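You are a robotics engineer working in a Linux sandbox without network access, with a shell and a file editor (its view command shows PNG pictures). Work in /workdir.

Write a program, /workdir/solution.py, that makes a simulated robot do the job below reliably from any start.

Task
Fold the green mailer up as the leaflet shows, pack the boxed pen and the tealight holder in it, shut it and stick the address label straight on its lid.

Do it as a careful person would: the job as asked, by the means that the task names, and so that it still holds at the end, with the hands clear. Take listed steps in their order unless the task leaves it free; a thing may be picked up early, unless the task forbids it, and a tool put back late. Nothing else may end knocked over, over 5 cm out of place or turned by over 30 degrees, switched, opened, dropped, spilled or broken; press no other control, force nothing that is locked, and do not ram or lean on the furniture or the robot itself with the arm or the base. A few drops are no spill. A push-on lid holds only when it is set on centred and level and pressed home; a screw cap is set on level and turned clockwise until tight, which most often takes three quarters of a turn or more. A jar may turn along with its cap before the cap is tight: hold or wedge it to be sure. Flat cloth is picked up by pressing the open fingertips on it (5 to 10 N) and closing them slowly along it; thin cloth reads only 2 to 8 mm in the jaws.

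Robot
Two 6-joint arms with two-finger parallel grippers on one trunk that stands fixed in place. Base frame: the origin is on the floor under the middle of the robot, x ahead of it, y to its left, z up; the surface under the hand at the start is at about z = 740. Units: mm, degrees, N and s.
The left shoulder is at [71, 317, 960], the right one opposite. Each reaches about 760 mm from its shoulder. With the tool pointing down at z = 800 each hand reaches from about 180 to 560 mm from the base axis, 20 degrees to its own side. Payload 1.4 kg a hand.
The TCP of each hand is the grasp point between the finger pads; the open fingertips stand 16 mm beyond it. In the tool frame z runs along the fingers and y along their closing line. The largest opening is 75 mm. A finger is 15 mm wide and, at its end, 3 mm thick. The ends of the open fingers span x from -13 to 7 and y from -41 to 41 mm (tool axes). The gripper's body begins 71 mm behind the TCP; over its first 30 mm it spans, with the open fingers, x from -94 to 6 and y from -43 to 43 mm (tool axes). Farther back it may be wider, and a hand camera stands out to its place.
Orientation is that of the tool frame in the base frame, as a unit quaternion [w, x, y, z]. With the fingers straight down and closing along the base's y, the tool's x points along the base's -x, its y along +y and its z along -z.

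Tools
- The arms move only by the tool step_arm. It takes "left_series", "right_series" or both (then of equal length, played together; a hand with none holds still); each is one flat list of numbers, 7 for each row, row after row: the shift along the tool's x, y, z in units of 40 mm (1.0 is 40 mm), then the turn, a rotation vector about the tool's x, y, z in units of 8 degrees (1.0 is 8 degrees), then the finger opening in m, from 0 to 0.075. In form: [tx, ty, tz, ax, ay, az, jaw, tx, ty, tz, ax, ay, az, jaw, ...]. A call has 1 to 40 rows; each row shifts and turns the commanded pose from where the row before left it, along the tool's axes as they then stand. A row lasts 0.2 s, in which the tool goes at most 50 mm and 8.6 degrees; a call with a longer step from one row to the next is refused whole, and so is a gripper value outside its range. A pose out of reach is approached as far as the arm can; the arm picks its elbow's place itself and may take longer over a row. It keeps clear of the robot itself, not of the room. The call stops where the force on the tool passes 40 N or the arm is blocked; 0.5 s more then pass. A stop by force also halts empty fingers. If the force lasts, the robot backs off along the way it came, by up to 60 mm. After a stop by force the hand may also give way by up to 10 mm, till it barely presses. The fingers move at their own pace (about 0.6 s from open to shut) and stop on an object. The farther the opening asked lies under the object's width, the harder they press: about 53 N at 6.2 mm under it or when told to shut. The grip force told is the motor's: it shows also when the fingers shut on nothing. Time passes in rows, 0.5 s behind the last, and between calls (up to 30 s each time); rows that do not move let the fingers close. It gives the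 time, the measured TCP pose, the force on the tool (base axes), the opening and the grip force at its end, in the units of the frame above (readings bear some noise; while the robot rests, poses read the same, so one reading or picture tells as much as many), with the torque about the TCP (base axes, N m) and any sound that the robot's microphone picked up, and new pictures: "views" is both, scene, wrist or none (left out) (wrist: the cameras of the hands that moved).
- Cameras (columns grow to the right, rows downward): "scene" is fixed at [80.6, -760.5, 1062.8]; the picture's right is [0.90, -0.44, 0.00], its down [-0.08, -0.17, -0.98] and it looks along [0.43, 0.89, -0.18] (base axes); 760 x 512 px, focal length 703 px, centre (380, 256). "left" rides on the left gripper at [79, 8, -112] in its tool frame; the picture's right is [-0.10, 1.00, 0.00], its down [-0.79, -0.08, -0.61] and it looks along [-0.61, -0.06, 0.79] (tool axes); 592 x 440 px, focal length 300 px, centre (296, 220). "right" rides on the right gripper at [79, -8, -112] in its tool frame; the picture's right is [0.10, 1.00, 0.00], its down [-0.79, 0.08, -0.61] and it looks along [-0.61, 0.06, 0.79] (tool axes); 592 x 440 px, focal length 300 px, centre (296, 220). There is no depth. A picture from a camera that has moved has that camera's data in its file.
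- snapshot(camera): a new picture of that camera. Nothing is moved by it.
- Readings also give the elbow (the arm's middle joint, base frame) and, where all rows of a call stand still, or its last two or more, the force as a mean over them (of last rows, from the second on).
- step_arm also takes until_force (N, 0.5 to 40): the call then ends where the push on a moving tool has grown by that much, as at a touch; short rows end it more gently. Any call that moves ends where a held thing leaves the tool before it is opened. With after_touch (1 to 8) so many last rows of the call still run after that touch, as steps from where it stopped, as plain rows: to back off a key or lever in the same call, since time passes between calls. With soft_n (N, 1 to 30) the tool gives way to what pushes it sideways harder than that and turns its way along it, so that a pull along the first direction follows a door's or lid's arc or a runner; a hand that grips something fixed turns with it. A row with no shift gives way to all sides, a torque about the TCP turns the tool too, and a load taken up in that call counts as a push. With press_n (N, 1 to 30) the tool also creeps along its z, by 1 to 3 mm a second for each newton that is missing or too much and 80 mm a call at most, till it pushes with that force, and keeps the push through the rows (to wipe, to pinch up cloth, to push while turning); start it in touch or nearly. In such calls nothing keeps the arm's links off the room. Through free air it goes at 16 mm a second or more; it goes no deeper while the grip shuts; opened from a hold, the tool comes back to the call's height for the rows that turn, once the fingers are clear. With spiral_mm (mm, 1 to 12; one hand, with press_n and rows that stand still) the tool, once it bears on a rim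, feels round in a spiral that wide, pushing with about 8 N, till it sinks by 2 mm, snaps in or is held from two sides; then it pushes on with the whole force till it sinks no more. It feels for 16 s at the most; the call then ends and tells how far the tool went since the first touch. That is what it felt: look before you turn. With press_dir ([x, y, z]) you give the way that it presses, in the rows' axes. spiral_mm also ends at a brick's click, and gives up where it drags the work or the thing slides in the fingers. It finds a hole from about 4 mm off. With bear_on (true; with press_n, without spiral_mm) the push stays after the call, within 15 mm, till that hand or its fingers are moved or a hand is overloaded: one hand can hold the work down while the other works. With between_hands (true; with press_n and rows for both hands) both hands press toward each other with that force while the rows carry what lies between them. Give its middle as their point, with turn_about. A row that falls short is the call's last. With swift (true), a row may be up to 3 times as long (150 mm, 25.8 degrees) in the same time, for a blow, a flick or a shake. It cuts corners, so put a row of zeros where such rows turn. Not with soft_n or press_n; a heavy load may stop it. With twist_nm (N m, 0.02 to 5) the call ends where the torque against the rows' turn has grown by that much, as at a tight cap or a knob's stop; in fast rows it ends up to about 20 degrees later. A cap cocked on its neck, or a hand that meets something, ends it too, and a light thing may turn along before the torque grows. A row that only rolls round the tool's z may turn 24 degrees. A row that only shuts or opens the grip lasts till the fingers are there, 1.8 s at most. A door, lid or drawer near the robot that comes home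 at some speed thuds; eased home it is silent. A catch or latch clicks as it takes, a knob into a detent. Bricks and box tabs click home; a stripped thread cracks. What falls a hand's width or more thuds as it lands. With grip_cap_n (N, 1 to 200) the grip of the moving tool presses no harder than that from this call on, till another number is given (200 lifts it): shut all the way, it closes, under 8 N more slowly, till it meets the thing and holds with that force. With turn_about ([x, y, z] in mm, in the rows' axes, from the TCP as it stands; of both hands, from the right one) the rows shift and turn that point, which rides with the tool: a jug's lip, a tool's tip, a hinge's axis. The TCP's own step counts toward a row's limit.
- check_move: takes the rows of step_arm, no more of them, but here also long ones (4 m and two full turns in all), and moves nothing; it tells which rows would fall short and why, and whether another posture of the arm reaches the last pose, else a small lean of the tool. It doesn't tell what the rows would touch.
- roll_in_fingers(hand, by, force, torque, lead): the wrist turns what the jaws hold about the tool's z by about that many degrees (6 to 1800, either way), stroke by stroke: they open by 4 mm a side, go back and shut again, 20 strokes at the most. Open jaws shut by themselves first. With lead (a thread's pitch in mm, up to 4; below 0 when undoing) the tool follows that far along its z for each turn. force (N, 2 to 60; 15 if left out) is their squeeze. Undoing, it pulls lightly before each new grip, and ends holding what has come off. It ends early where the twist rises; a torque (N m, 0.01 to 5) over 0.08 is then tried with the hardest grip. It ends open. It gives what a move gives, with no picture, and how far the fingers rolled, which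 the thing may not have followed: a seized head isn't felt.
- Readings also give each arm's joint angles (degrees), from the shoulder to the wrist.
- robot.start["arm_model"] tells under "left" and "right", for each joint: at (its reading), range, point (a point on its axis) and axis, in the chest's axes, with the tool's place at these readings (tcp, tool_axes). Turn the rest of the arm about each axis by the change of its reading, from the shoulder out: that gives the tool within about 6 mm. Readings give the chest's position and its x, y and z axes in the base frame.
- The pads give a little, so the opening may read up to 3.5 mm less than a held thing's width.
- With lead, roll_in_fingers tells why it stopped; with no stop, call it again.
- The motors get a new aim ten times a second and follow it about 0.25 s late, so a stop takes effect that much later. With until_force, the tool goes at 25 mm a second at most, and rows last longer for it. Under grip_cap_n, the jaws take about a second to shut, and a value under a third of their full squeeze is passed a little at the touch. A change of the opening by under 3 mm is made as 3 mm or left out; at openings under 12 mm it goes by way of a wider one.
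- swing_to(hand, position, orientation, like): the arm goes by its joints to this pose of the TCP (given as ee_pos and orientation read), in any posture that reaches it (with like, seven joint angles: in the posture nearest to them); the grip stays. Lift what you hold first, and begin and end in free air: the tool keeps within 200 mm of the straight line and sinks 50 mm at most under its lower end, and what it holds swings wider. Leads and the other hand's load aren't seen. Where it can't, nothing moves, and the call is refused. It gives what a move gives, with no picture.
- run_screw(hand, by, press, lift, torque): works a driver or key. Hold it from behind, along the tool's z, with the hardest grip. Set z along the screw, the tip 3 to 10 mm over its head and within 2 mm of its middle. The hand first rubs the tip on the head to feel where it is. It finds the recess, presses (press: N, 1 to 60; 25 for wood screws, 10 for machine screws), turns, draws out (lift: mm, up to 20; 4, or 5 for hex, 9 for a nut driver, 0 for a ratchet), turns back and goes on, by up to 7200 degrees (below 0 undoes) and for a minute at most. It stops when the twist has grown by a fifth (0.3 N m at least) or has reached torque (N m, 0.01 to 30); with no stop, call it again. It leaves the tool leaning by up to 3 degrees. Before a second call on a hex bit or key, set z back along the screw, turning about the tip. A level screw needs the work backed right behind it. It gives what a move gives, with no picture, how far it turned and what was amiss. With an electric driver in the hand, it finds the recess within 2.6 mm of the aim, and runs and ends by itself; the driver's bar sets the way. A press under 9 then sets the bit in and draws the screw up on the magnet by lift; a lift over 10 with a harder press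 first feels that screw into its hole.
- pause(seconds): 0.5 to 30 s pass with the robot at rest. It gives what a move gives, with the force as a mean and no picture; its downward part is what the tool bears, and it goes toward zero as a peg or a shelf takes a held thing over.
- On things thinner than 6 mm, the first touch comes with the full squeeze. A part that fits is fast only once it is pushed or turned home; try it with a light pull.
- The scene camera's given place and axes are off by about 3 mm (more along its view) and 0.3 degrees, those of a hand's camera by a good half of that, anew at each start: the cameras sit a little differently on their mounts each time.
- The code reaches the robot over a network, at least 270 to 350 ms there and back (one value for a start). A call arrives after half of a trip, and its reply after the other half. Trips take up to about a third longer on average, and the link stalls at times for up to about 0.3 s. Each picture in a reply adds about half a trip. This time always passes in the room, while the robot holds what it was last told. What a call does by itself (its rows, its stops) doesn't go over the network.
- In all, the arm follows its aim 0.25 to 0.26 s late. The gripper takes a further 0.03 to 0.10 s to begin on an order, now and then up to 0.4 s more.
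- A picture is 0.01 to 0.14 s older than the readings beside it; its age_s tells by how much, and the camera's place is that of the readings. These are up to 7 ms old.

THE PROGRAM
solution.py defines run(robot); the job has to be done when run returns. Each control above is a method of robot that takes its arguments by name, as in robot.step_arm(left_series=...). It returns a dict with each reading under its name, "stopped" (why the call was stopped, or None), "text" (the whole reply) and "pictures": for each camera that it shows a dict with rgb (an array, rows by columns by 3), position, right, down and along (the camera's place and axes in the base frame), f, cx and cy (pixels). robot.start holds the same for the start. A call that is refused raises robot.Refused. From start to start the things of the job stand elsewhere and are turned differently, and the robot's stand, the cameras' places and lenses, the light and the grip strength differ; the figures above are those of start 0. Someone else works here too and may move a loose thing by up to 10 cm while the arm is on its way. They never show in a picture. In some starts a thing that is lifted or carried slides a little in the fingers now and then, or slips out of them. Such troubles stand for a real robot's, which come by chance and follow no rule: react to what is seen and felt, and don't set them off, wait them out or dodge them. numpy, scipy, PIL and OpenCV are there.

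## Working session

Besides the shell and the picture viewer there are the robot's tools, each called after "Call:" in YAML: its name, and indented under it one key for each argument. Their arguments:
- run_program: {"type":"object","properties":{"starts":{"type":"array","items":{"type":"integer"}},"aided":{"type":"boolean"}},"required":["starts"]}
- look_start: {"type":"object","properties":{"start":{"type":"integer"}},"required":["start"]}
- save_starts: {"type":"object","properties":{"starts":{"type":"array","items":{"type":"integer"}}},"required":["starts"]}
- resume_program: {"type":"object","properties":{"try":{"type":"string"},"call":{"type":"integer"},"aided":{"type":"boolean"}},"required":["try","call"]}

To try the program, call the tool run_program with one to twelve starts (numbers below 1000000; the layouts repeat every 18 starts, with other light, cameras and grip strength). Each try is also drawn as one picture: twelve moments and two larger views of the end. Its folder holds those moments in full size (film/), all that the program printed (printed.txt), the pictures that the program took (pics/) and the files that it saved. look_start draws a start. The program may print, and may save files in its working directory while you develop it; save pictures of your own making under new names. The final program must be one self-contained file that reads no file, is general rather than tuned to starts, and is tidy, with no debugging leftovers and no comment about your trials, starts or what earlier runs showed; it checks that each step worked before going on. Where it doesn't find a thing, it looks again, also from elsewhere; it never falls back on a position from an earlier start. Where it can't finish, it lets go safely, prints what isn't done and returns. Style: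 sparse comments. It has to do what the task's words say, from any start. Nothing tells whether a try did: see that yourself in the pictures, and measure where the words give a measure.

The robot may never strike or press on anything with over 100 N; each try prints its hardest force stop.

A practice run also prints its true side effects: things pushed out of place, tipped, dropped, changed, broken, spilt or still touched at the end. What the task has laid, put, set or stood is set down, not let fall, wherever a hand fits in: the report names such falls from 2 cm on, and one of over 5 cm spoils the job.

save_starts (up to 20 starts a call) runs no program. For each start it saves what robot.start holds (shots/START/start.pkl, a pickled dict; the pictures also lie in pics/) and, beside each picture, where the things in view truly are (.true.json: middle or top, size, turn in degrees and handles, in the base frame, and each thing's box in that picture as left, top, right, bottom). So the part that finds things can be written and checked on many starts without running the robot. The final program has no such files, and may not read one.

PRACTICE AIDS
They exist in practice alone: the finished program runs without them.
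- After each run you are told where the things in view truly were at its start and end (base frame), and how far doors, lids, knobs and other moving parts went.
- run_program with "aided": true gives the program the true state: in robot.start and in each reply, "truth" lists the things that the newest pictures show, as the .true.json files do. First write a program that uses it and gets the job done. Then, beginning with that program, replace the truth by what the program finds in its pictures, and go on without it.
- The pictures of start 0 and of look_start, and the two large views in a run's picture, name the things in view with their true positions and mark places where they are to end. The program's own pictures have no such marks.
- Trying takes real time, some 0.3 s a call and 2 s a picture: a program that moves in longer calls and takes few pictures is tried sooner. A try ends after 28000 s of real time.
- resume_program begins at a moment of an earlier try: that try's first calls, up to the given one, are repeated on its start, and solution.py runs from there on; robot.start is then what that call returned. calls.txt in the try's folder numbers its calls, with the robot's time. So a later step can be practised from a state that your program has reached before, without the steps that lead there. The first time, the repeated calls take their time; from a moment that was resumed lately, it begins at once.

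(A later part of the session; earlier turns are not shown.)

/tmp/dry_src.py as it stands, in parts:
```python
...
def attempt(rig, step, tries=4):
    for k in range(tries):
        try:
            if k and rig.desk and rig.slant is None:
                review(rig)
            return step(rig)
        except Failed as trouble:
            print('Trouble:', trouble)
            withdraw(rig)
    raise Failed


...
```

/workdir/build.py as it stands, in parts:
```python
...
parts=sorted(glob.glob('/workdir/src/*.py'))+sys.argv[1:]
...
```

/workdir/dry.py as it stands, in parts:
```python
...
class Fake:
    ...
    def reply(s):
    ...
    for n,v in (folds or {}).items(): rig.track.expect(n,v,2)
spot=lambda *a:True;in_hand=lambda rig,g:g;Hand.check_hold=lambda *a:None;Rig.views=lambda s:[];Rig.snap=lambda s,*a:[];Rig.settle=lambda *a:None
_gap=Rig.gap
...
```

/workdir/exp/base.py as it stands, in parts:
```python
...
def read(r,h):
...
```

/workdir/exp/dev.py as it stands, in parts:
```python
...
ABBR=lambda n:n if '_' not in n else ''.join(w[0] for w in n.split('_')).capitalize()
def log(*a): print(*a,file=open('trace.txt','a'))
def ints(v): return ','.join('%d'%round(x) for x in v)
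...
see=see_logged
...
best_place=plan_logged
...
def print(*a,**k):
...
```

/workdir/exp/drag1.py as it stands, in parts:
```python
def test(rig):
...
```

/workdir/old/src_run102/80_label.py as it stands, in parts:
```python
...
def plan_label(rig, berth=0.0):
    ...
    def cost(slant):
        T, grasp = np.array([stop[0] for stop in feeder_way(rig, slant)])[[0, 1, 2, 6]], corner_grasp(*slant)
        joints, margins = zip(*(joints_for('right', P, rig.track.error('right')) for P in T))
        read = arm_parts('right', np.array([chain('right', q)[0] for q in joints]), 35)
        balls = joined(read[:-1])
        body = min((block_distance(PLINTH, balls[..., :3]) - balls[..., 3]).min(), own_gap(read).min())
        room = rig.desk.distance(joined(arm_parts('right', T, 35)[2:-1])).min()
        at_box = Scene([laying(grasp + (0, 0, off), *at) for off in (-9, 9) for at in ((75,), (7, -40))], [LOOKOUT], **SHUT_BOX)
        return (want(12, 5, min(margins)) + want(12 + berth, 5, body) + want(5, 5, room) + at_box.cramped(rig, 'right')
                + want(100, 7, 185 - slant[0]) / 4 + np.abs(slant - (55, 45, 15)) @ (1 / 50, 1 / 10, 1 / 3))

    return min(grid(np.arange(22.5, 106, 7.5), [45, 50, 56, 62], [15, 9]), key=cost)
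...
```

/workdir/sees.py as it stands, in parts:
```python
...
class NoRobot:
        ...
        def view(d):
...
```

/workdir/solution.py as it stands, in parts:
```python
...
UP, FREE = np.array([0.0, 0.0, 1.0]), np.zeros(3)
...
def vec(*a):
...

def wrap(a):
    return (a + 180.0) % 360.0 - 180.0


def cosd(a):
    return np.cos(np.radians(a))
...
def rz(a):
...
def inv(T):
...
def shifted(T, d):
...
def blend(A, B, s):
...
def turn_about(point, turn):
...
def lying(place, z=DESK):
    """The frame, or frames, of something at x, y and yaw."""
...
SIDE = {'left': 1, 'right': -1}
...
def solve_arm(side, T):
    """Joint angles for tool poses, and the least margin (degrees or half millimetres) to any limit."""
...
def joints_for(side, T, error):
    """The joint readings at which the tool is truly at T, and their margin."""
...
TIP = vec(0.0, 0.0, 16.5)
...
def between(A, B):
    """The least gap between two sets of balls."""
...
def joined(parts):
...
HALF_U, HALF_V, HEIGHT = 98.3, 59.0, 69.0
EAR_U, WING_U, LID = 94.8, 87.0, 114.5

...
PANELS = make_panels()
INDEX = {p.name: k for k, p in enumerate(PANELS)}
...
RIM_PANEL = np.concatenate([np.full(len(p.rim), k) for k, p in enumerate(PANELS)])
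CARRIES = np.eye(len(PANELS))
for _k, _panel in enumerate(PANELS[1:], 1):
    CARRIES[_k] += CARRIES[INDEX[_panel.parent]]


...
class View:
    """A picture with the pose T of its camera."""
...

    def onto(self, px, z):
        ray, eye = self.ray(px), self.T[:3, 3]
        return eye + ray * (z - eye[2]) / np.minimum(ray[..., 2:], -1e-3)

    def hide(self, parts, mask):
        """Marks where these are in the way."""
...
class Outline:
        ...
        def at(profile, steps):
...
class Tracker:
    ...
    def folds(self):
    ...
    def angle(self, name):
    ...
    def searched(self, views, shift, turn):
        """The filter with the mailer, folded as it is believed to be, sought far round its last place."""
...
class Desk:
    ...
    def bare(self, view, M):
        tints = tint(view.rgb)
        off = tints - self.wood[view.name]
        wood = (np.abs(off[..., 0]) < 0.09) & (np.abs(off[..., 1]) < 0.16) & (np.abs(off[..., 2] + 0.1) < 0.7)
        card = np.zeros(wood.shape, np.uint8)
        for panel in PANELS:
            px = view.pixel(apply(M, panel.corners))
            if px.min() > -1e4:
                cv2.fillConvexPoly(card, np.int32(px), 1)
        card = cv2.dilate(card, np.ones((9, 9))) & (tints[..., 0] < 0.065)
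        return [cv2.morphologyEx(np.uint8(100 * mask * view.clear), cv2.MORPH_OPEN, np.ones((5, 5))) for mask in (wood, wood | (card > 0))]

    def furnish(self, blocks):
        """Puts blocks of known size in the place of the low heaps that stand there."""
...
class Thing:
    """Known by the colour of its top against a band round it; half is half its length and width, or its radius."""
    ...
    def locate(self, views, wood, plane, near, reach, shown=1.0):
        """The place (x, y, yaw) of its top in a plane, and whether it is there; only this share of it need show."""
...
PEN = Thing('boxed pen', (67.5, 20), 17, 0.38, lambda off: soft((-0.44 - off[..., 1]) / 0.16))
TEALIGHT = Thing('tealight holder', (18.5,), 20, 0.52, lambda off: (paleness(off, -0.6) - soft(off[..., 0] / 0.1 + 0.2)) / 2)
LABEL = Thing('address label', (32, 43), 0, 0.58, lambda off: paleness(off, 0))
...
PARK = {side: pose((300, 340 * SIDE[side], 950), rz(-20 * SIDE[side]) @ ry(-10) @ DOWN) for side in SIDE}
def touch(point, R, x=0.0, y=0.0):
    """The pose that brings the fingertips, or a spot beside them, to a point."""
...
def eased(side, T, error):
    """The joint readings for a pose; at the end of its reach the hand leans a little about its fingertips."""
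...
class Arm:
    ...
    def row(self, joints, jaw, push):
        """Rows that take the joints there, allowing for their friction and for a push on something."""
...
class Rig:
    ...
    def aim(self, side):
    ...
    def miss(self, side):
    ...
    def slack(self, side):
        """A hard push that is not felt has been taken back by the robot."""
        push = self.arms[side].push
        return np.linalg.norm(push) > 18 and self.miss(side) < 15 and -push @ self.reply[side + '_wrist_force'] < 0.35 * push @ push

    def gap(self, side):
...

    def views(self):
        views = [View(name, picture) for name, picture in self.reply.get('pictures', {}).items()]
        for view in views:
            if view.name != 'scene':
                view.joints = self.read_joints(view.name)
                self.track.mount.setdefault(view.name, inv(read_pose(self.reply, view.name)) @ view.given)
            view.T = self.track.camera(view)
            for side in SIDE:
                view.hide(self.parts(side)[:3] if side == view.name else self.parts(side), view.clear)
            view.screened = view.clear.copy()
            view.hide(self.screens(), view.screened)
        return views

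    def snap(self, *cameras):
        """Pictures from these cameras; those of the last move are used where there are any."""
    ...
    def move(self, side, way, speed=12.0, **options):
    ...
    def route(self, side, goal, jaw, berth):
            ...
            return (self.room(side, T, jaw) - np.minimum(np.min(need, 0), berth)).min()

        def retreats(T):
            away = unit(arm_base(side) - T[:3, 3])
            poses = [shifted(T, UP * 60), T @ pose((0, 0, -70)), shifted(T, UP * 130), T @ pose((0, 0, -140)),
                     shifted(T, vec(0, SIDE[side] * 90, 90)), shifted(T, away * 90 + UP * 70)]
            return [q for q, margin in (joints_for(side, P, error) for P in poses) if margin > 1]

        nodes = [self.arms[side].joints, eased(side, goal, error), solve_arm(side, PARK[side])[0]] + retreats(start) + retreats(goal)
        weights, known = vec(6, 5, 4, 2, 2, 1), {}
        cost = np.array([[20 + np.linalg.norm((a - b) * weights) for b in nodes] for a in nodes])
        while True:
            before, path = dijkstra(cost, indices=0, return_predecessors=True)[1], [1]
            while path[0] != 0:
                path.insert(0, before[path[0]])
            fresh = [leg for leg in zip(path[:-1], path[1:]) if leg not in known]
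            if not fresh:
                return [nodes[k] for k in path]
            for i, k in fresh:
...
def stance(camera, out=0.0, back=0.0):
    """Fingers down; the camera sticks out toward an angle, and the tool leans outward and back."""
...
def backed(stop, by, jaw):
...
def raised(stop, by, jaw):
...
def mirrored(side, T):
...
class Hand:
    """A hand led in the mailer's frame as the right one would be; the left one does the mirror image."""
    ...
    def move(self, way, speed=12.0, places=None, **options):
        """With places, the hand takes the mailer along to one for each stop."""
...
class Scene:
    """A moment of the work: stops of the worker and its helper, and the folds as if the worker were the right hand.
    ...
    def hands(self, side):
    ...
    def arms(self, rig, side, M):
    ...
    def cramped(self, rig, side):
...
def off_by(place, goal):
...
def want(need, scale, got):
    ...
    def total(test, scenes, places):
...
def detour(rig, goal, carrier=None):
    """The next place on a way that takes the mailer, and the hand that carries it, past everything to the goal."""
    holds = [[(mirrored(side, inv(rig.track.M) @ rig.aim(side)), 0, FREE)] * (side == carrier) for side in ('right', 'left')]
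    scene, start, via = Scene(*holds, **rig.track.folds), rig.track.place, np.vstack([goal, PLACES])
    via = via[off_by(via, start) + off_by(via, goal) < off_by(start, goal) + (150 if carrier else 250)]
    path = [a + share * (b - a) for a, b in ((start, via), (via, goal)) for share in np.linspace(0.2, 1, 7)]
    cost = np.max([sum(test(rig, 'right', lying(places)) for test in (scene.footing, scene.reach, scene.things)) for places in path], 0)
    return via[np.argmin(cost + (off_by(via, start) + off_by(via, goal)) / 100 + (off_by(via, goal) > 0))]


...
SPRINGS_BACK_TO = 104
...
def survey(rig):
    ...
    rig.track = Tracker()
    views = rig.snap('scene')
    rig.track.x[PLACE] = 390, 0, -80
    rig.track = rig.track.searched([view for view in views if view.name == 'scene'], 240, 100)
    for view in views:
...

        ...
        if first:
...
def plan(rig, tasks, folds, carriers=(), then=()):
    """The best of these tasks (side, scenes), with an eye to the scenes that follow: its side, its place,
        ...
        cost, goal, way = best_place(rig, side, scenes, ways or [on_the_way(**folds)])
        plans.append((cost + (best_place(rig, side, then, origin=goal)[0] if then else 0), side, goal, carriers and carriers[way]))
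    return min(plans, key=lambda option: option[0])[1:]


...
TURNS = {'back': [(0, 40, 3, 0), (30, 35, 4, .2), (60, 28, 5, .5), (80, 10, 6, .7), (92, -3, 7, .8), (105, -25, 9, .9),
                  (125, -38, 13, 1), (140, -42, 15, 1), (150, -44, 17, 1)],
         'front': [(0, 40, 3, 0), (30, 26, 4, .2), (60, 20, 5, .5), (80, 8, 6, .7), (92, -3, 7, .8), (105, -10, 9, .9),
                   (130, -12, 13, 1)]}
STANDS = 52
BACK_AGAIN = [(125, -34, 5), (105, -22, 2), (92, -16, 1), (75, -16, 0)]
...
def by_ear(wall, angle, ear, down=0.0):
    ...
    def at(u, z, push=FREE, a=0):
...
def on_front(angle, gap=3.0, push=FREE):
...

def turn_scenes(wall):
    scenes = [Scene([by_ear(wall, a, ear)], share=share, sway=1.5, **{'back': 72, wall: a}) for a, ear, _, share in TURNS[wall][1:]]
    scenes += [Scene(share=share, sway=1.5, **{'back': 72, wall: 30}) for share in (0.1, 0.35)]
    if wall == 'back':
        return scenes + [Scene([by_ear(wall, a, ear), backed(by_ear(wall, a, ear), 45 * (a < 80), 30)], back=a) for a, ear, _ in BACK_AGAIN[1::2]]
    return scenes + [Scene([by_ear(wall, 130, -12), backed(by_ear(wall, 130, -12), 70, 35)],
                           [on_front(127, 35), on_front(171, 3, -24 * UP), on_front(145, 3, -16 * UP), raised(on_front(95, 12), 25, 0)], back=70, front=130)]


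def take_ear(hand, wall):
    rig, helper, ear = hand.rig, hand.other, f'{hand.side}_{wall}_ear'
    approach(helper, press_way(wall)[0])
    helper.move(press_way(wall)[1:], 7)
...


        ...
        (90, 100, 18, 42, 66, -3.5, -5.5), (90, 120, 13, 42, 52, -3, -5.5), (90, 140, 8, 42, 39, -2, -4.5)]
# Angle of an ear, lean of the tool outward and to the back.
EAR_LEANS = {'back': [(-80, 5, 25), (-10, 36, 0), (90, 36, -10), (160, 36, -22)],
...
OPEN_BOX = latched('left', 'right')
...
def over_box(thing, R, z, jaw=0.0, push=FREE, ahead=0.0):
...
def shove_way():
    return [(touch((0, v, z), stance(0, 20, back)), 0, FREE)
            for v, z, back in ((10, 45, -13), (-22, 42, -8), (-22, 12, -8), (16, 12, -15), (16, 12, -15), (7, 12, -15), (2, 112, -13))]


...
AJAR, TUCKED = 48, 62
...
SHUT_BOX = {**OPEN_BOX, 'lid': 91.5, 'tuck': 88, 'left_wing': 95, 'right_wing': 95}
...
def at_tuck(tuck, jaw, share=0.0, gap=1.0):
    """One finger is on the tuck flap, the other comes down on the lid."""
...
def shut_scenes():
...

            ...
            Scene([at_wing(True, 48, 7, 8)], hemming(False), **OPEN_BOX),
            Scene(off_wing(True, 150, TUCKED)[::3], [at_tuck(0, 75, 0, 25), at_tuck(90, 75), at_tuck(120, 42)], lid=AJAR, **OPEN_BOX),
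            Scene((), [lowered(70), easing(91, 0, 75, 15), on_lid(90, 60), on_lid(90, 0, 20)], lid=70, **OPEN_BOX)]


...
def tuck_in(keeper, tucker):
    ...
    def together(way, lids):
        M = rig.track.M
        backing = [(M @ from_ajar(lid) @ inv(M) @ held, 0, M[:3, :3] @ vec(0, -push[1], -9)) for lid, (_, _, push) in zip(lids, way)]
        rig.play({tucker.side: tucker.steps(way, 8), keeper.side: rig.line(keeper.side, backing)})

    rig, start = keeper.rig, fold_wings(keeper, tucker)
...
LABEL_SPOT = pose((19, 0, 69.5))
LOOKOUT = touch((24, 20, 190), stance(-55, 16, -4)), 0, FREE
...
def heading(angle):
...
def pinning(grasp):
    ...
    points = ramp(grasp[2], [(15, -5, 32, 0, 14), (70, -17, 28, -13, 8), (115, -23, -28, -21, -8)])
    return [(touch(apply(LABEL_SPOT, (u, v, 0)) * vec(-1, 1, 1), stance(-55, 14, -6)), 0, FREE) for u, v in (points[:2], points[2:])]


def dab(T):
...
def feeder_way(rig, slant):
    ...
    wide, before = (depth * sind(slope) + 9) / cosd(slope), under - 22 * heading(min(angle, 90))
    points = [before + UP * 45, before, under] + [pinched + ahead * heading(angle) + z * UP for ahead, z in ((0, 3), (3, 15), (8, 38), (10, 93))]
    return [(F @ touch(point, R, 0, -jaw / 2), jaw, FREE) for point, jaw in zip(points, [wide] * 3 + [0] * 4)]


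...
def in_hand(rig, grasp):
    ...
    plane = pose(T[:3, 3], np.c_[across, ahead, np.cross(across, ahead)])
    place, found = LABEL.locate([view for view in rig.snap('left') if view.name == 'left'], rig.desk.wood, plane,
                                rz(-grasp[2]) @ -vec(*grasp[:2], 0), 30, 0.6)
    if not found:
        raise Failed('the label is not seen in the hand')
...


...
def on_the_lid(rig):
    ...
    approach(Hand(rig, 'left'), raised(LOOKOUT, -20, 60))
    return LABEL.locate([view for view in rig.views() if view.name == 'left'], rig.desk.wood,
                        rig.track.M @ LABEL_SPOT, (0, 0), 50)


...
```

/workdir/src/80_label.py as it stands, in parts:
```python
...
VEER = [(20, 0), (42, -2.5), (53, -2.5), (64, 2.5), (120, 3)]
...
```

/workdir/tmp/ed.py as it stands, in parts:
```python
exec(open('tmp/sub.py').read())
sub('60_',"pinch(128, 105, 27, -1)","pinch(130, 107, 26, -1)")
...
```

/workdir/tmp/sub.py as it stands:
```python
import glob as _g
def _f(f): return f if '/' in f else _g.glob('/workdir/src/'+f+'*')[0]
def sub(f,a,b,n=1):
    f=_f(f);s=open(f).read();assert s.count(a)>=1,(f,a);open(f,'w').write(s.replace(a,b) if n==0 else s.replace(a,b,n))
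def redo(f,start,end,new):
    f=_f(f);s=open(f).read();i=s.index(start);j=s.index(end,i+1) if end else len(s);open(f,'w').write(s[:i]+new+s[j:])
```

```bash
cd /workdir && awk 'length>120 && length<=130{print substr(FILENAME,5,2)":"FNR":"$0}' src/*.py
```

```text
30:175:        px = (self.px + (miss * found)[:, None] * self.n)[:, None] + np.linspace(-0.4, 0.4, 5)[:, None] * self.piece[:, None]
30:255:                reach = np.clip(3 * np.sqrt((J @ S * J).sum(1)), 2, np.maximum(2, most * np.minimum(edges.scale / 2, 1)))
36:64:TEALIGHT = Thing('tealight holder', (18.5,), 20, 0.52, lambda off: (paleness(off, -0.6) - soft(off[..., 0] / 0.1 + 0.2)) / 2)
36:66:TRAY = Thing('tray', (81, 96), 0, 0.4, lambda off: soft((-0.06 - off[..., 0]) / 0.08) * soft((off[..., 0] + 0.62) / 0.1))
40:16:        joints, margin = max((joints_for(side, T @ turn_about(TIP, turn), error) for turn in turns), key=lambda option: option[1])
40:118:        steps = {side: [s[k] for k in np.rint(np.linspace(0, len(s) - 1, count)).astype(int)] for side, s in steps.items()}
40:196:        return np.min([np.min(gaps, 0).min(-1), between(balls, joined(self.parts(OTHER[side]))) - 14, own_gap(parts)], 0)
40:205:            T = np.array([true_pose(side, q, error) for q in np.linspace(a, b, 3 + int(max(distance / 18, angle / 8)))[1:]])
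40:288:        return self.rig.line(self.side, [(M @ mirrored(self.side, T), jaw, M[:3, :3] @ (vec(OUT[self.side], 1, 1) * push))
45:13:    balls, beyond = joined(parts[:-1]), push[2] * (1.8 * UP - 2.2 * toward / np.linalg.norm(toward, axis=-1, keepdims=True))
45:30:        return sum(want(13, 4.5, np.min([solve_arm(hand, M @ T)[1] for T, _, _ in stops], 0)) for hand, stops in self.hands(side))
45:49:            cost += want(28, 7, np.min([np.minimum(between(joined(a[6:]), joined(b[2:])), between(joined(a[2:]), joined(b[6:])))
45:79:            cost = cost + total(test, scenes, places) + [total(test, way, places) * (off_by(places, origin) > 0) for way in ways]
45:90:    holds = [[(mirrored(side, inv(rig.track.M) @ rig.aim(side)), 0, FREE)] * (side == carrier) for side in ('right', 'left')]
50:3:CLOSE_UPS = ((0, 0, 0), (-25, 20, -85), (-20, -25, 85), (10, 25, 50), (-40, 0, 0), (5, -30, -50), (-30, 0, 60), (-30, 0, -60))
50:105:        see(rig, {name: min(angle, SPRINGS_BACK_TO - 8) for name, angle in rig.track.folds.items()}, 15, ('scene',), span, views)
50:108:        if rig.track.angle(side + '_outer') > 80 and rig.track.angle(side + '_top') + rig.track.angle(side + '_inner') > 160:
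55:29:        taking = [(shifted(T[0], 7 * clear[0] + UP * z), 0, f) for z, f in ((40, FREE), (4, FREE), (0, FREE), (0, push))]
55:81:        rig.move(hand.side, [(shifted(T, UP * 3 * (0 < k < 6)), 0, FREE) for k, T in enumerate(poses)], 10, views='both')
55:101:    side, goal, (hold, hand) = plan(rig, tasks, folds, [(hold, Hand(rig, side)) for hold in holds for side in SIDE], then)
60:44:    return at(165, 30), way_in, [arc(a, 53, force) for a in range(0, 51, 5)], [arc(50, 54, 0), arc(50, 62, 0), at(165, 30)]
60:138:    start, table = hand.rig.track.place.copy(), [row for row in TURNS[wall][1:] if row[0] > standing or standing <= STANDS]
60:181:    helper.move([on_front(160, 3, (0, 1, -12)), on_front(140, 3, (0, 2, -8)), on_front(120, 3, (0, 2, -3)), on_front(104),
65:3:# Angle of the outer wall, of the inner wall to it, lean of the tool outward and to the front, jaw, push outward and upward.
65:4:ROLL = [(0, 0, 36, 22, 8, 0, 0), (15, 8, 36, 24, 12, -.7, 1), (30, 15, 38, 28, 20, -1, 1), (45, 18, 40, 32, 30, -1.5, .5),
65:41:    return at(rest, 20, 0, 1), at(rest, 20), stroke, [at(120), at(95), at(70), (shifted(at(60, 12)[0], (35, 0, 60)), 0, FREE)]
65:94:        scenes.append(Scene([hover, (blend(hover[0], way_in[0], 0.5), 0, FREE), way_in, stroke[6], stroke[-1]], [held], **folds))
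65:158:            hand.move([clamping(12, 2, jaw, -8), clamping(12, 0, jaw), clamping(12, 0, 16)], views='both', grip_cap_n=200)
70:4:GOODS = {PEN: (40, 68, 50, 14, grid([-58, 0, 58], [0], [-4], [22])), TEALIGHT: (56, 75, 68, -22, grid([0], [0], [-4], [29]))}
70:24:        pairs = [(rz(place[2] + turn) @ mirrored('left', pose(R=stance(camera, out, back)))[:3, :3], stance(camera, out, -13),
70:26:                 for turn in (0, 180) for camera in (0, 180) for out in (-10, 5, 20, 32) for back in (-14, -7, 0, 7, 14)]
70:145:    hand.move([over_box(thing, R, 45 if thing is PEN else 112, loose, FREE, ahead)], views=None if thing is PEN else 'both')
70:158:    if not spot(rig, thing, [view for view in rig.views() if view.name == 'left'], 70) or not in_box(rig, rig.places[thing]):
75:9:       [(88, 45, 53, 2.5, .5), (65, 40, 48, 3, 0), (50, 32, 40, 2.5, -1)], [(48, 22, 28), (48, 8, 9), (48, 7, 0), (48, 7, 0)]]
75:10:BENDS = [[(15, 75, 1), (30, 75, 1), (45, 75, 1)], [(60, 75, 1), (75, 75, 1), (90, 75, 1)], [(105, 66, 1), (118, 52, .9)],
75:60:    return touch(apply(folded('lid', back=OPEN_BOX['back'], lid=lid), (0, 220, -over)), stance(0, 25, -10)), 0, -down * UP
80:2:# Label frame: u to the right of its text, v to the top. A grasp is (u, v) of the fingertips and their heading, left of v.
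80:36:    return [(shifted(T, UP * z), 0, -down * UP) for z, down in ((12, 0), (6, 0), (3, 0), (1, 3), (1, 6), (3, 1), (12, 0))]
80:63:        at_box = Scene([laying(grasp + (0, 0, off), *at) for off in (-9, 9) for at in ((75,), (7, -40))], [LOOKOUT], **SHUT_BOX)
80:65:        return want(12, 5, min(margins)) + want(12 + berth, 5, body) + want(5, 5, room) + at_box.cramped(rig, 'right') + oddness
80:80:    rig.travel('right', natural('right', vec(*np.maximum(rig.places[LABEL][:2], (330, -500)), 980), 5), 75, views='both')
80:172:    points = apply(rig.track.M @ LABEL_SPOT @ lying((*place[:2], askew), 0), grid([-23, 0, 23], [35, 12, -12, -35], [0]))
```

```bash
cd /workdir && cp -r src old/src_pre_tidy && python3 - <<'E'
exec(open('tmp/sub.py').read())
sub('00_',"""def wrap(a):
    return (a + 180.0) % 360.0 - 180.0


""","")
s=open('exp/dev.py').read()
open('exp/dev.py','w').write(s.replace("def log(*a)","def wrap(a): return (a+180.0)%360.0-180.0\ndef log(*a)",1))
sub('20_',"EAR_U, WING_U, LID = 94.8, 87.0, 114.5","EAR_U, WING_U = 94.8, 87.0")
sub('20_',"""CARRIES = np.eye(len(PANELS))
for _k, _panel in enumerate(PANELS[1:], 1):
    CARRIES[_k] += CARRIES[INDEX[_panel.parent]]
""","""# For each panel, the panels whose folding moves it.
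CARRIES = np.rint(np.linalg.inv(np.eye(len(PANELS)) - [[p.parent == q.name for q in PANELS] for p in PANELS]))
""")
sub('30_',"""    def onto(self, px, z):
        ray, eye = self.ray(px), self.T[:3, 3]
        return eye + ray * (z - eye[2]) / np.minimum(ray[..., 2:], -1e-3)

""","")
sub('30_',"""        px = (self.px + (miss * found)[:, None] * self.n)[:, None] + np.linspace(-0.4, 0.4, 5)[:, None] * self.piece[:, None]
        cells = px // 5 @ (1, 1000)
""","""        seen = self.px + (miss * found)[:, None] * self.n
        cells = (seen[:, None] + np.linspace(-0.4, 0.4, 5)[:, None] * self.piece[:, None]) // 5 @ (1, 1000)
""")
sub('34_',"""        return [cv2.morphologyEx(np.uint8(100 * mask * view.clear), cv2.MORPH_OPEN, np.ones((5, 5))) for mask in (wood, wood | (card > 0))]
""","""        return [cv2.morphologyEx(np.uint8(100 * mask * view.clear), cv2.MORPH_OPEN, np.ones((5, 5)))
                for mask in (wood, wood | (card > 0))]
""")
sub('36_',"""TEALIGHT = Thing('tealight holder', (18.5,), 20, 0.52, lambda off:""","""TEALIGHT = Thing('tealight holder', (18.5,), 20, 0.52,
                 lambda off:""")
sub('40_',"""        joints, margin = max((joints_for(side, T @ turn_about(TIP, turn), error) for turn in turns), key=lambda option: option[1])
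""","""        options = [joints_for(side, T @ turn_about(TIP, turn), error) for turn in turns]
        joints, margin = max(options, key=lambda option: option[1])
""")
sub('40_',"""        push = self.arms[side].push
        return np.linalg.norm(push) > 18 and self.miss(side) < 15 and -push @ self.reply[side + '_wrist_force'] < 0.35 * push @ push
""","""        push, felt = self.arms[side].push, self.reply[side + '_wrist_force']
        return np.linalg.norm(push) > 18 and self.miss(side) < 15 and -push @ felt < 0.35 * push @ push
""")
sub('40_',"""        nodes = [self.arms[side].joints, eased(side, goal, error), solve_arm(side, PARK[side])[0]] + retreats(start) + retreats(goal)
""","""        nodes = [self.arms[side].joints, eased(side, goal, error), solve_arm(side, PARK[side])[0]]
        nodes += retreats(start) + retreats(goal)
""")
sub('40_',"""    def views(self):
        views = [View(name, picture) for name, picture in self.reply.get('pictures', {}).items()]
""","""    def views(self, only=None):
        views = [View(name, picture) for name, picture in self.reply.get('pictures', {}).items() if only in (None, name)]
""")
sub('45_',"""    balls, beyond = joined(parts[:-1]), push[2] * (1.8 * UP - 2.2 * toward / np.linalg.norm(toward, axis=-1, keepdims=True))
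""","""    balls = joined(parts[:-1])
    beyond = push[2] * (1.8 * UP - 2.2 * toward / np.linalg.norm(toward, axis=-1, keepdims=True))
""")
sub('45_',"""        return sum(want(13, 4.5, np.min([solve_arm(hand, M @ T)[1] for T, _, _ in stops], 0)) for hand, stops in self.hands(side))
""","""        return sum(want(13, 4.5, np.min([solve_arm(hand, M @ T)[1] for T, _, _ in stops], 0))
                   for hand, stops in self.hands(side))
""")
sub('45_',"""            cost += want(28, 7, np.min([np.minimum(between(joined(a[6:]), joined(b[2:])), between(joined(a[2:]), joined(b[6:])))
                                        for a in arms[0] for b in arms[1]], 0))
""","""            gaps = [between(joined(a[i:]), joined(b[k:])) for a in arms[0] for b in arms[1] for i, k in ((6, 2), (2, 6))]
            cost += want(28, 7, np.min(gaps, 0))
""")
sub('45_',"""            cost = cost + total(test, scenes, places) + [total(test, way, places) * (off_by(places, origin) > 0) for way in ways]
""","""            elsewhere = off_by(places, origin) > 0
            cost = cost + total(test, scenes, places) + [total(test, way, places) * elsewhere for way in ways]
""")
sub('45_',"""    holds = [[(mirrored(side, inv(rig.track.M) @ rig.aim(side)), 0, FREE)] * (side == carrier) for side in ('right', 'left')]
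""","""    holds = [[(mirrored(side, inv(rig.track.M) @ rig.aim(side)), 0, FREE)] if side == carrier else []
             for side in ('right', 'left')]
""")
sub('45_',"""    cost = np.max([sum(test(rig, 'right', lying(places)) for test in (scene.footing, scene.reach, scene.things)) for places in path], 0)
""","""    tests = scene.footing, scene.reach, scene.things
    cost = np.max([sum(test(rig, 'right', lying(places)) for test in tests) for places in path], 0)
""")
sub('50_',"""(10, 25, 50), (-40, 0, 0), (5, -30, -50)""","""(10, 25, 50),
             (-40, 0, 0), (5, -30, -50)""")
sub('50_',"""        see(rig, {name: min(angle, SPRINGS_BACK_TO - 8) for name, angle in rig.track.folds.items()}, 15, ('scene',), span, views)
""","""        folds = {name: min(angle, SPRINGS_BACK_TO - 8) for name, angle in rig.track.folds.items()}
        see(rig, folds, 15, ('scene',), span, views)
""")
sub('50_',"""        if rig.track.angle(side + '_outer') > 80 and rig.track.angle(side + '_top') + rig.track.angle(side + '_inner') > 160:
""","""        outer, top, inner = (rig.track.angle(f'{side}_{name}') for name in ('outer', 'top', 'inner'))
        if outer > 80 and top + inner > 160:
""")
sub('55_',"""        plans.append((cost + (best_place(rig, side, then, origin=goal)[0] if then else 0), side, goal, carriers and carriers[way]))
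""","""        if then:
            cost += best_place(rig, side, then, origin=goal)[0]
        plans.append((cost, side, goal, carriers and carriers[way]))
""")
sub('55_',"""    side, goal, (hold, hand) = plan(rig, tasks, folds, [(hold, Hand(rig, side)) for hold in holds for side in SIDE], then)
""","""    carriers = [(hold, Hand(rig, side)) for hold in holds for side in SIDE]
    side, goal, (hold, hand) = plan(rig, tasks, folds, carriers, then)
""")
redo('60_',"def turn_scenes(wall):","def take_ear(","""def turn_scenes(wall):
    scenes = [Scene([by_ear(wall, a, ear)], share=share, sway=1.5, **{'back': 72, wall: a})
              for a, ear, _, share in TURNS[wall][1:]]
    scenes += [Scene(share=share, sway=1.5, **{'back': 72, wall: 30}) for share in (0.1, 0.35)]
    if wall == 'back':
        return scenes + [Scene([by_ear(wall, a, ear), backed(by_ear(wall, a, ear), 45 * (a < 80), 30)], back=a)
                         for a, ear, _ in BACK_AGAIN[1::2]]
    flattening = [on_front(127, 35), on_front(171, 3, -24 * UP), on_front(145, 3, -16 * UP), raised(on_front(95, 12), 25, 0)]
    return scenes + [Scene([by_ear(wall, 130, -12), backed(by_ear(wall, 130, -12), 70, 35)], flattening, back=70, front=130)]


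""")
sub('60_',"""    start, table = hand.rig.track.place.copy(), [row for row in TURNS[wall][1:] if row[0] > standing or standing <= STANDS]
    goal = best_place(hand.rig, hand.side, turn_scenes(wall))[1]
""","""    table = [row for row in TURNS[wall][1:] if row[0] > standing or standing <= STANDS]
    start, goal = hand.rig.track.place.copy(), best_place(hand.rig, hand.side, turn_scenes(wall))[1]
""")
redo('65_',"ROLL = [","# Angle of an ear","""ROLL = [(0, 0, 36, 22, 8, 0, 0), (15, 8, 36, 24, 12, -.7, 1), (30, 15, 38, 28, 20, -1, 1),
        (45, 18, 40, 32, 30, -1.5, .5), (60, 22, 38, 36, 42, -2, 0), (75, 32, 33, 39, 58, -2, -.7),
        (86, 52, 28, 42, 72, -2.3, -2), (90, 78, 22, 42, 72, -3, -3.5), (90, 100, 18, 42, 66, -3.5, -5.5),
        (90, 120, 13, 42, 52, -3, -5.5), (90, 140, 8, 42, 39, -2, -4.5)]
""")
sub('65_',"""    return at(rest, 20, 0, 1), at(rest, 20), stroke, [at(120), at(95), at(70), (shifted(at(60, 12)[0], (35, 0, 60)), 0, FREE)]
""","""    way_out = [at(120), at(95), at(70), (shifted(at(60, 12)[0], (35, 0, 60)), 0, FREE)]
    return at(rest, 20, 0, 1), at(rest, 20), stroke, way_out
""")
sub('65_',"""        scenes.append(Scene([hover, (blend(hover[0], way_in[0], 0.5), 0, FREE), way_in, stroke[6], stroke[-1]], [held], **folds))
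""","""        halfway = blend(hover[0], way_in[0], 0.5), 0, FREE
        scenes.append(Scene([hover, halfway, way_in, stroke[6], stroke[-1]], [held], **folds))
""")
sub('70_',"""[22])), TEALIGHT:""","""[22])),
         TEALIGHT:""")
sub('70_',"""    return [(touch((0, v, z), stance(0, 20, back)), 0, FREE)
            for v, z, back in ((10, 45, -13), (-22, 42, -8), (-22, 12, -8), (16, 12, -15), (16, 12, -15), (7, 12, -15), (2, 112, -13))]
""","""    \"\"\"A closed finger pushes the pen to the back wall.\"\"\"
    stops = (10, 45, -13), (-22, 42, -8), (-22, 12, -8), (16, 12, -15), (16, 12, -15), (7, 12, -15), (2, 112, -13)
    return [(touch((0, v, z), stance(0, 20, back)), 0, FREE) for v, z, back in stops]
""")
sub('70_',"""[:3, :3], stance(camera, out, -13),
                  abs(back)""","""[:3, :3],
                  stance(camera, out, -13), abs(back)""")
sub('70_',"""    hand.move([over_box(thing, R, 45 if thing is PEN else 112, loose, FREE, ahead)], views=None if thing is PEN else 'both')
""","""    height, views = (45, None) if thing is PEN else (112, 'both')
    hand.move([over_box(thing, R, height, loose, FREE, ahead)], views=views)
""")
sub('70_',"""[view for view in rig.views() if view.name == 'left'], 70)""","""rig.views('left'), 70)""")
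sub('75_',"""(50, 32, 40, 2.5, -1)], [(48, 22""","""(50, 32, 40, 2.5, -1)],
       [(48, 22""")
sub('75_',"""(90, 75, 1)], [(105, 66, 1), (118, 52, .9)],
         [(120""","""(90, 75, 1)],
         [(105, 66, 1), (118, 52, .9)], [(120""")
sub('75_',"""at_tuck(120, 42)], lid=AJAR, **OPEN_BOX),
""","""at_tuck(120, 42)],
                  lid=AJAR, **OPEN_BOX),
""")
sub('75_',"""vec(0, -push[1], -9)) for lid, (_, _, push) in zip(lids, way)]
""","""vec(0, -push[1], -9))
                   for lid, (_, _, push) in zip(lids, way)]
""")
sub('80_',"""stance(-55, 14, -6)), 0, FREE) for u, v in (points[:2], points[2:])]
""","""stance(-55, 14, -6)), 0, FREE)
            for u, v in (points[:2], points[2:])]
""")
sub('80_',"""    points = [before + UP * 45, before, under] + [pinched + ahead * heading(angle) + z * UP for ahead, z in ((0, 3), (3, 15), (8, 38), (10, 93))]
""","""    points = [before + UP * 45, before, under]
    points += [pinched + ahead * heading(angle) + z * UP for ahead, z in ((0, 3), (3, 15), (8, 38), (10, 93))]
""")
sub('80_',"""for at in ((75,), (7, -40))], [LOOKOUT], **SHUT_BOX)
""","""for at in ((75,), (7, -40))],
                       [LOOKOUT], **SHUT_BOX)
""")
sub('80_',"""        return want(12, 5, min(margins)) + want(12 + berth, 5, body) + want(5, 5, room) + at_box.cramped(rig, 'right') + oddness
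""","""        return (want(12, 5, min(margins)) + want(12 + berth, 5, body) + want(5, 5, room)
                + at_box.cramped(rig, 'right') + oddness)
""")
sub('80_',"""    place, found = LABEL.locate([view for view in rig.snap('left') if view.name == 'left'], rig.desk.wood, plane,
                                rz(-grasp[2]) @ -vec(*grasp[:2], 0), 30, 0.6)
""","""    rig.snap('left')
    place, found = LABEL.locate(rig.views('left'), rig.desk.wood, plane, rz(-grasp[2]) @ -vec(*grasp[:2], 0), 30, 0.6)
""")
sub('80_',"""    return LABEL.locate([view for view in rig.views() if view.name == 'left'], rig.desk.wood,
                        rig.track.M @ LABEL_SPOT, (0, 0), 50)
""","""    return LABEL.locate(rig.views('left'), rig.desk.wood, rig.track.M @ LABEL_SPOT, (0, 0), 50)
""")
sub('50_',"""rig.track.searched([view for view in views if view.name == 'scene'], 240, 100)""","""rig.track.searched(rig.views('scene'), 240, 100)""")
E
sed -i 's/Rig.views=lambda s:\[\]/Rig.views=lambda s,*a:[]/' dry.py
awk 'length>125{print FILENAME":"FNR": "$0}' src/*.py; cat build.py; python3 build.py && python3 -c "
import solution as s,numpy as np
C=np.eye(len(s.PANELS))
for k,p in enumerate(s.PANELS[1:],1): C[k]+=C[s.INDEX[p.parent]]
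print(np.array_equal(C,s.CARRIES))"; tail -20 dry.py | cut -c1-220
```

```text
import sys,glob
parts=sorted(glob.glob('/workdir/src/*.py'))+sys.argv[1:]
open('/workdir/solution.py','w').write('\n\n'.join(open(p).read().rstrip('\n')+'\n' for p in parts))
import py_compile;py_compile.compile('/workdir/solution.py',cfile='/tmp/x.pyc',doraise=True)
True
def world(s):
    d,t,th,pl=pickle.load(open('/workdir/tmp/desk%d.pkl'%s,'rb'));f=Fake();rig=f.rig=Rig(f);rig.track.x[PLACE]=t['x'][PLACE];rig.desk=Desk.__new__(Desk);rig.desk.__dict__.update(d)
    rig.places={k:pl[k.name] for k in (PEN,TEALIGHT,LABEL,TRAY)};return f,rig
if __name__=='__main__':
  V='-v' in sys.argv
  for s in [int(a) for a in sys.argv[1:] if a[0]!='-']:
    f,rig=world(s);print('start',s,rig.track.place,'edge',rig.desk.edge);t0=time.time()
    FROM=[a[2:] for a in sys.argv if a[:2]=='--']
    if FROM:
        rig.track.x[PLACE]=max(400,rig.desk.edge+90),40,-85
        for n,v in SHUT_BOX.items(): rig.track.expect(n,v,2)
    for name,fn in STEPS[1:] if not FROM else STEPS[int(FROM[0]):]:
        f.clear();err=''
        try: fn(rig)
        except Failed as e: err='FAILED %s '%e+' '.join('%s:%d'%(x.name,x.lineno) for x in traceback.extract_tb(sys.exc_info()[2])[1:4])
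        o=['%s %.0f %s'%(k,*v) for k,v,lim in (('ik',f.low,9),('thing',f.thing,6),('arms',f.arms,24)) if v[0]<lim]
        if o or err or V: print('  ',name.split(' the ')[-1],rig.track.place,*o,err,*(['\n        ',*LOG] if V else []))
        LOG.clear()
        if err: break
    print('   calls',f.n,'t %.0f'%f.t,'cpu %.0f'%(time.time()-t0))
```

```bash
cd /workdir && python3 - <<'E'
exec(open('tmp/sub.py').read())
sub('90_',"except Failed as trouble:","except (Failed, ValueError) as trouble:")
E
(timeout 500 python3 dry.py 3 & timeout 500 python3 dry.py 8 & wait); python3 build.py exp/dev.py
```

```text
start 8 [339.   6. -57.] edge 156.0
   front wall [393.  14. -82.] thing 3 rcam turn_wall:1659[ 296. -448.  827.]row2/17 
   second side wall [413.  66. -82.] thing 5 rmotor push_ears:1819[ 605. -185.  888.]row5/6 
   pen [414.  47. -88.] thing 1 lcam take:2032[186. 371. 883.]row4/5 
   label [414.  47. -88.] arms 23 body-body stick_label:2407 
   calls 204 t 576 cpu 82Traceback (most recent call last):
  File "/workdir/dry.py", line 55, in <module>
    f,rig=world(s);print('start',s,rig.track.place,'edge',rig.desk.edge);t0=time.time()
          ~~~~~^^^
  File "/workdir/dry.py", line 50, in world
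    d,t,th,pl=pickle.load(open('/workdir/tmp/desk%d.pkl'%s,'rb'));f=Fake();rig=f.rig=Rig(f);rig.track.x[PLACE]=t['x'][PLACE];rig.desk=Desk.__new__(Desk);rig.desk.__dict__.update(d)
                          ~~~~^^^^^^^^^^^^^^^^^^^^^^^^^^^^^^^^^^
FileNotFoundError: [Errno 2] No such file or directory: '/workdir/tmp/desk3.pkl'
```

Call:
run_program:
  starts: [207,209,210,211,212,215,224,226,229,230,232,233]
  aided: true

```text
start 207: the program ran to its end; ended at 880 s after 272 calls; force stops 0; side effects: none; picture: runs/106_start207/film.png
truly, at the start (base frame, mm): green mailer middle [417.0, -16.0, 741.0], turned -117.0 degrees; boxed pen middle [621.0, 412.0, 758.0], turned -131.0 degrees; green mailer inside top [421.0, -18.0, 743.0], turned -117.0 degrees; tealight holder middle [541.0, 458.0, 759.0], turned -133.0 degrees; address label middle [436.0, -338.0, 815.0], turned -69.0 degrees; green mailer right front ear middle [280.0, -82.0, 741.0], turned to -0.0 degrees (shut 90.0, open 0.0); green mailer right outer wall middle [356.0, -134.0, 741.0], turned to -0.0 degrees (shut 90.0, open 0.0); green mailer right wall top middle [339.0, -168.0, 741.0], turned to 0.0 degrees (shut 90.0, open 0.0); green mailer right inner wall middle [321.0, -201.0, 741.0], turned to 0.0 degrees (shut 90.0, open 0.0); green mailer front wall middle [334.0, 27.0, 741.0], turned to 0.0 degrees (shut 90.0, open 0.0); green mailer right back ear middle [443.0, -166.0, 741.0], turned to 0.0 degrees (shut 90.0, open 0.0); green mailer back wall middle [500.0, -59.0, 741.0], turned to -0.0 degrees (shut 90.0, open 0.0); green mailer right lid wing middle [530.0, -202.0, 741.0], turned to 0.0 degrees (shut 90.0, open 0.0); green mailer left front ear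 middle [391.0, 134.0, 741.0], turned to -0.0 degrees (shut 90.0, open 0.0); label feeder middle [474.0, -324.0, 777.0], turned -69.0 degrees; green mailer left outer wall middle [478.0, 102.0, 741.0], turned to -0.0 degrees (shut 90.0, open 0.0)
truly, at the end (base frame, mm): green mailer middle [412.0, 44.0, 741.0], turned -81.0 degrees; address label middle [411.0, 25.0, 810.0], turned -81.0 degrees; label feeder middle [474.0, -324.0, 777.0], turned -69.0 degrees; green mailer left wall top middle [398.0, 138.0, 811.0], turned to 81.8 degrees (shut 90.0, open 0.0); green mailer left outer wall middle [397.0, 141.0, 776.0], turned to 89.7 degrees (shut 90.0, open 0.0); green mailer left inner wall middle [398.0, 134.0, 778.0], turned to 97.6 degrees (shut 90.0, open 0.0); green mailer left lid wing middle [401.0, 124.0, 783.0], turned to 103.1 degrees (shut 90.0, open 0.0); green mailer right wall top middle [426.0, -50.0, 811.0], turned to 80.9 degrees (shut 90.0, open 0.0); green mailer right front ear middle [394.0, -55.0, 775.0], turned to 89.5 degrees (shut 90.0, open 0.0); green mailer lid middle [412.0, 44.0, 808.0], turned to 91.2 degrees (shut 90.0, open 0.0); green mailer front wall middle [353.0, 35.0, 776.0], turned to 89.2 degrees (shut 90.0, open 0.0); green mailer tuck flap middle [356.0, 35.0, 775.0], turned to 88.4 degrees (shut 90.0, open 0.0); green mailer right outer wall middle [427.0, -54.0, 776.0], turned to 89.7 degrees (shut 90.0, open 0.0); green mailer right inner wall middle [426.0, -47.0, 778.0], turned to 98.5 degrees (shut 90.0, open 0.0); order board middle [584.0, 446.0, 744.0], turned -133.0 degrees; green mailer back wall middle [470.0, 53.0, 776.0], turned to 91.1 degrees (shut 90.0, open 0.0)
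truly, parts that move: green mailer right front ear turns from 90 (shut) to 0 (open) degrees: -0 at the start, -37.7 to 171.9 on the way, 89.5 at the end; green mailer right outer wall turns from 90 (shut) to 0 (open) degrees: -0 at the start, -0.1 to 90.4 on the way, 89.7 at the end; green mailer right wall top turns from 90 (shut) to 0 (open) degrees: 0 at the start, 0 to 99.5 on the way, 80.9 at the end; green mailer right inner wall turns from 90 (shut) to 0 (open) degrees: 0 at the start, 0 to 103.3 on the way, 98.5 at the end; green mailer front wall turns from 90 (shut) to 0 (open) degrees: 0 at the start, -0.1 to 152.1 on the way, 89.2 at the end; green mailer right back ear turns from 90 (shut) to 0 (open) degrees: 0 at the start, -36.6 to 172 on the way, 89.5 at the end; green mailer back wall turns from 90 (shut) to 0 (open) degrees: -0 at the start, -0 to 143.6 on the way, 91.1 at the end; green mailer right lid wing turns from 90 (shut) to 0 (open) degrees: 0 at the start, -1.3 to 172 on the way, 92 at the end
calls 26 62 93 131 164 190 206 243 271 272

start 209: the program ran to its end; ended at 1068 s after 322 calls; force stops 0; side effects: none; picture: runs/106_start209/film.png
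truly, at the start (base frame, mm): green mailer middle [393.0, -164.0, 741.0], turned -57.0 degrees; boxed pen middle [536.0, 209.0, 758.0], turned -145.0 degrees; green mailer inside top [396.0, -162.0, 743.0], turned -57.0 degrees; tealight holder middle [470.0, 273.0, 759.0], turned -147.0 degrees; address label middle [280.0, -463.0, 815.0], turned -92.0 degrees; green mailer front wall middle [314.0, -215.0, 741.0], turned to 0.0 degrees (shut 90.0, open 0.0); green mailer right front ear middle [381.0, -316.0, 741.0], turned to -0.0 degrees (shut 90.0, open 0.0); green mailer right outer wall middle [465.0, -276.0, 741.0], turned to -0.0 degrees (shut 90.0, open 0.0); green mailer back wall middle [472.0, -114.0, 741.0], turned to -0.0 degrees (shut 90.0, open 0.0); green mailer left front ear middle [250.0, -112.0, 741.0], turned to -0.0 degrees (shut 90.0, open 0.0); green mailer left outer wall middle [321.0, -53.0, 741.0], turned to -0.0 degrees (shut 90.0, open 0.0); green mailer right wall top middle [485.0, -308.0, 741.0], turned to 0.0 degrees (shut 90.0, open 0.0); green mailer right back ear middle [536.0, -217.0, 741.0], turned to 0.0 degrees (shut 90.0, open 0.0); green mailer left back ear middle [405.0, -13.0, 741.0], turned to 0.0 degrees (shut 90.0, open 0.0); green mailer left wall top middle [300.0, -21.0, 741.0], turned to 0.0 degrees (shut 90.0, open 0.0); green mailer right inner wall middle [505.0, -340.0, 741.0], turned to 0.0 degrees (shut 90.0, open 0.0)
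truly, at the end (base frame, mm): green mailer middle [366.0, -35.0, 741.0], turned -93.0 degrees; address label middle [368.0, -56.0, 810.0], turned -94.0 degrees; label feeder middle [320.0, -465.0, 777.0], turned -92.0 degrees; green mailer right wall top middle [360.0, -130.0, 811.0], turned to 80.7 degrees (shut 90.0, open 0.0); green mailer right front ear middle [327.0, -128.0, 775.0], turned to 89.5 degrees (shut 90.0, open 0.0); green mailer right outer wall middle [360.0, -134.0, 776.0], turned to 89.7 degrees (shut 90.0, open 0.0); green mailer right inner wall middle [360.0, -127.0, 778.0], turned to 98.7 degrees (shut 90.0, open 0.0); green mailer right lid wing middle [362.0, -121.0, 782.0], turned to 92.8 degrees (shut 90.0, open 0.0); order board middle [508.0, 251.0, 744.0], turned -146.0 degrees; green mailer left wall top middle [372.0, 60.0, 810.0], turned to 92.0 degrees (shut 90.0, open 0.0); green mailer left outer wall middle [372.0, 63.0, 776.0], turned to 89.6 degrees (shut 90.0, open 0.0); green mailer lid middle [366.0, -35.0, 808.0], turned to 91.3 degrees (shut 90.0, open 0.0); green mailer left inner wall middle [371.0, 56.0, 776.0], turned to 87.4 degrees (shut 90.0, open 0.0); green mailer left lid wing middle [372.0, 46.0, 783.0], turned to 103.1 degrees (shut 90.0, open 0.0); green mailer front wall middle [307.0, -32.0, 776.0], turned to 89.3 degrees (shut 90.0, open 0.0); green mailer tuck flap middle [310.0, -32.0, 775.0], turned to 88.4 degrees (shut 90.0, open 0.0)
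truly, parts that move: green mailer front wall turns from 90 (shut) to 0 (open) degrees: 0 at the start, 0 to 156.3 on the way, 89.3 at the end; green mailer right front ear turns from 90 (shut) to 0 (open) degrees: -0 at the start, -51.3 to 172 on the way, 89.5 at the end; green mailer right outer wall turns from 90 (shut) to 0 (open) degrees: -0 at the start, -0.2 to 90.4 on the way, 89.7 at the end; green mailer back wall turns from 90 (shut) to 0 (open) degrees: -0 at the start, -0 to 142.2 on the way, 91 at the end; green mailer left front ear turns from 90 (shut) to 0 (open) degrees: -0 at the start, -51 to 172 on the way, 89.5 at the end; green mailer left outer wall turns from 90 (shut) to 0 (open) degrees: -0 at the start, -0.1 to 90.4 on the way, 89.6 at the end; green mailer right wall top turns from 90 (shut) to 0 (open) degrees: 0 at the start, 0 to 98.8 on the way, 80.7 at the end; green mailer right back ear turns from 90 (shut) to 0 (open) degrees: 0 at the start, -1.1 to 166.5 on the way, 89.5 at the end
Trouble: the left hand has not got the ear
calls 27 100 129 170 207 234 250 287 321 322

start 210: the program ran to its end; ended at 900 s after 284 calls; force stops 0; side effects: none; picture: runs/106_start210/film.png
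truly, at the start (base frame, mm): green mailer middle [382.0, -54.0, 741.0], turned -66.0 degrees; boxed pen middle [489.0, 251.0, 758.0], turned -166.0 degrees; green mailer inside top [386.0, -53.0, 743.0], turned -66.0 degrees; tealight holder middle [451.0, 335.0, 759.0], turned -168.0 degrees; address label middle [368.0, -435.0, 815.0], turned -89.0 degrees; green mailer front wall middle [296.0, -92.0, 741.0], turned to 0.0 degrees (shut 90.0, open 0.0); green mailer left inner wall middle [298.0, 136.0, 741.0], turned to 0.0 degrees (shut 90.0, open 0.0); green mailer right front ear middle [346.0, -203.0, 741.0], turned to -0.0 degrees (shut 90.0, open 0.0); green mailer left wall top middle [313.0, 102.0, 741.0], turned to 0.0 degrees (shut 90.0, open 0.0); green mailer left back ear middle [417.0, 94.0, 741.0], turned to 0.0 degrees (shut 90.0, open 0.0); green mailer left outer wall middle [328.0, 67.0, 741.0], turned to -0.0 degrees (shut 90.0, open 0.0); green mailer right outer wall middle [435.0, -176.0, 741.0], turned to -0.0 degrees (shut 90.0, open 0.0); green mailer right wall top middle [451.0, -211.0, 741.0], turned to 0.0 degrees (shut 90.0, open 0.0); green mailer left lid wing middle [506.0, 123.0, 741.0], turned to 0.0 degrees (shut 90.0, open 0.0); green mailer left front ear middle [249.0, 20.0, 741.0], turned to -0.0 degrees (shut 90.0, open 0.0); order board middle [479.0, 300.0, 744.0], turned -168.0 degrees
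truly, at the end (base frame, mm): green mailer middle [379.0, -14.0, 741.0], turned -91.0 degrees; address label middle [380.0, -35.0, 810.0], turned -92.0 degrees; label feeder middle [408.0, -435.0, 777.0], turned -89.0 degrees; green mailer right wall top middle [377.0, -110.0, 811.0], turned to 80.1 degrees (shut 90.0, open 0.0); order board middle [485.0, 301.0, 744.0], turned -166.0 degrees; green mailer right front ear middle [344.0, -109.0, 775.0], turned to 89.5 degrees (shut 90.0, open 0.0); green mailer right outer wall middle [376.0, -113.0, 776.0], turned to 89.7 degrees (shut 90.0, open 0.0); green mailer right inner wall middle [377.0, -106.0, 778.0], turned to 99.2 degrees (shut 90.0, open 0.0); green mailer left wall top middle [381.0, 81.0, 811.0], turned to 82.0 degrees (shut 90.0, open 0.0); green mailer left outer wall middle [381.0, 84.0, 776.0], turned to 89.7 degrees (shut 90.0, open 0.0); green mailer left inner wall middle [381.0, 77.0, 777.0], turned to 97.4 degrees (shut 90.0, open 0.0); green mailer left lid wing middle [382.0, 67.0, 783.0], turned to 103.1 degrees (shut 90.0, open 0.0); green mailer lid middle [379.0, -14.0, 808.0], turned to 91.3 degrees (shut 90.0, open 0.0); green mailer front wall middle [319.0, -13.0, 776.0], turned to 89.3 degrees (shut 90.0, open 0.0); green mailer tuck flap middle [323.0, -13.0, 775.0], turned to 88.4 degrees (shut 90.0, open 0.0); green mailer back wall middle [437.0, -16.0, 776.0], turned to 91.0 degrees (shut 90.0, open 0.0)
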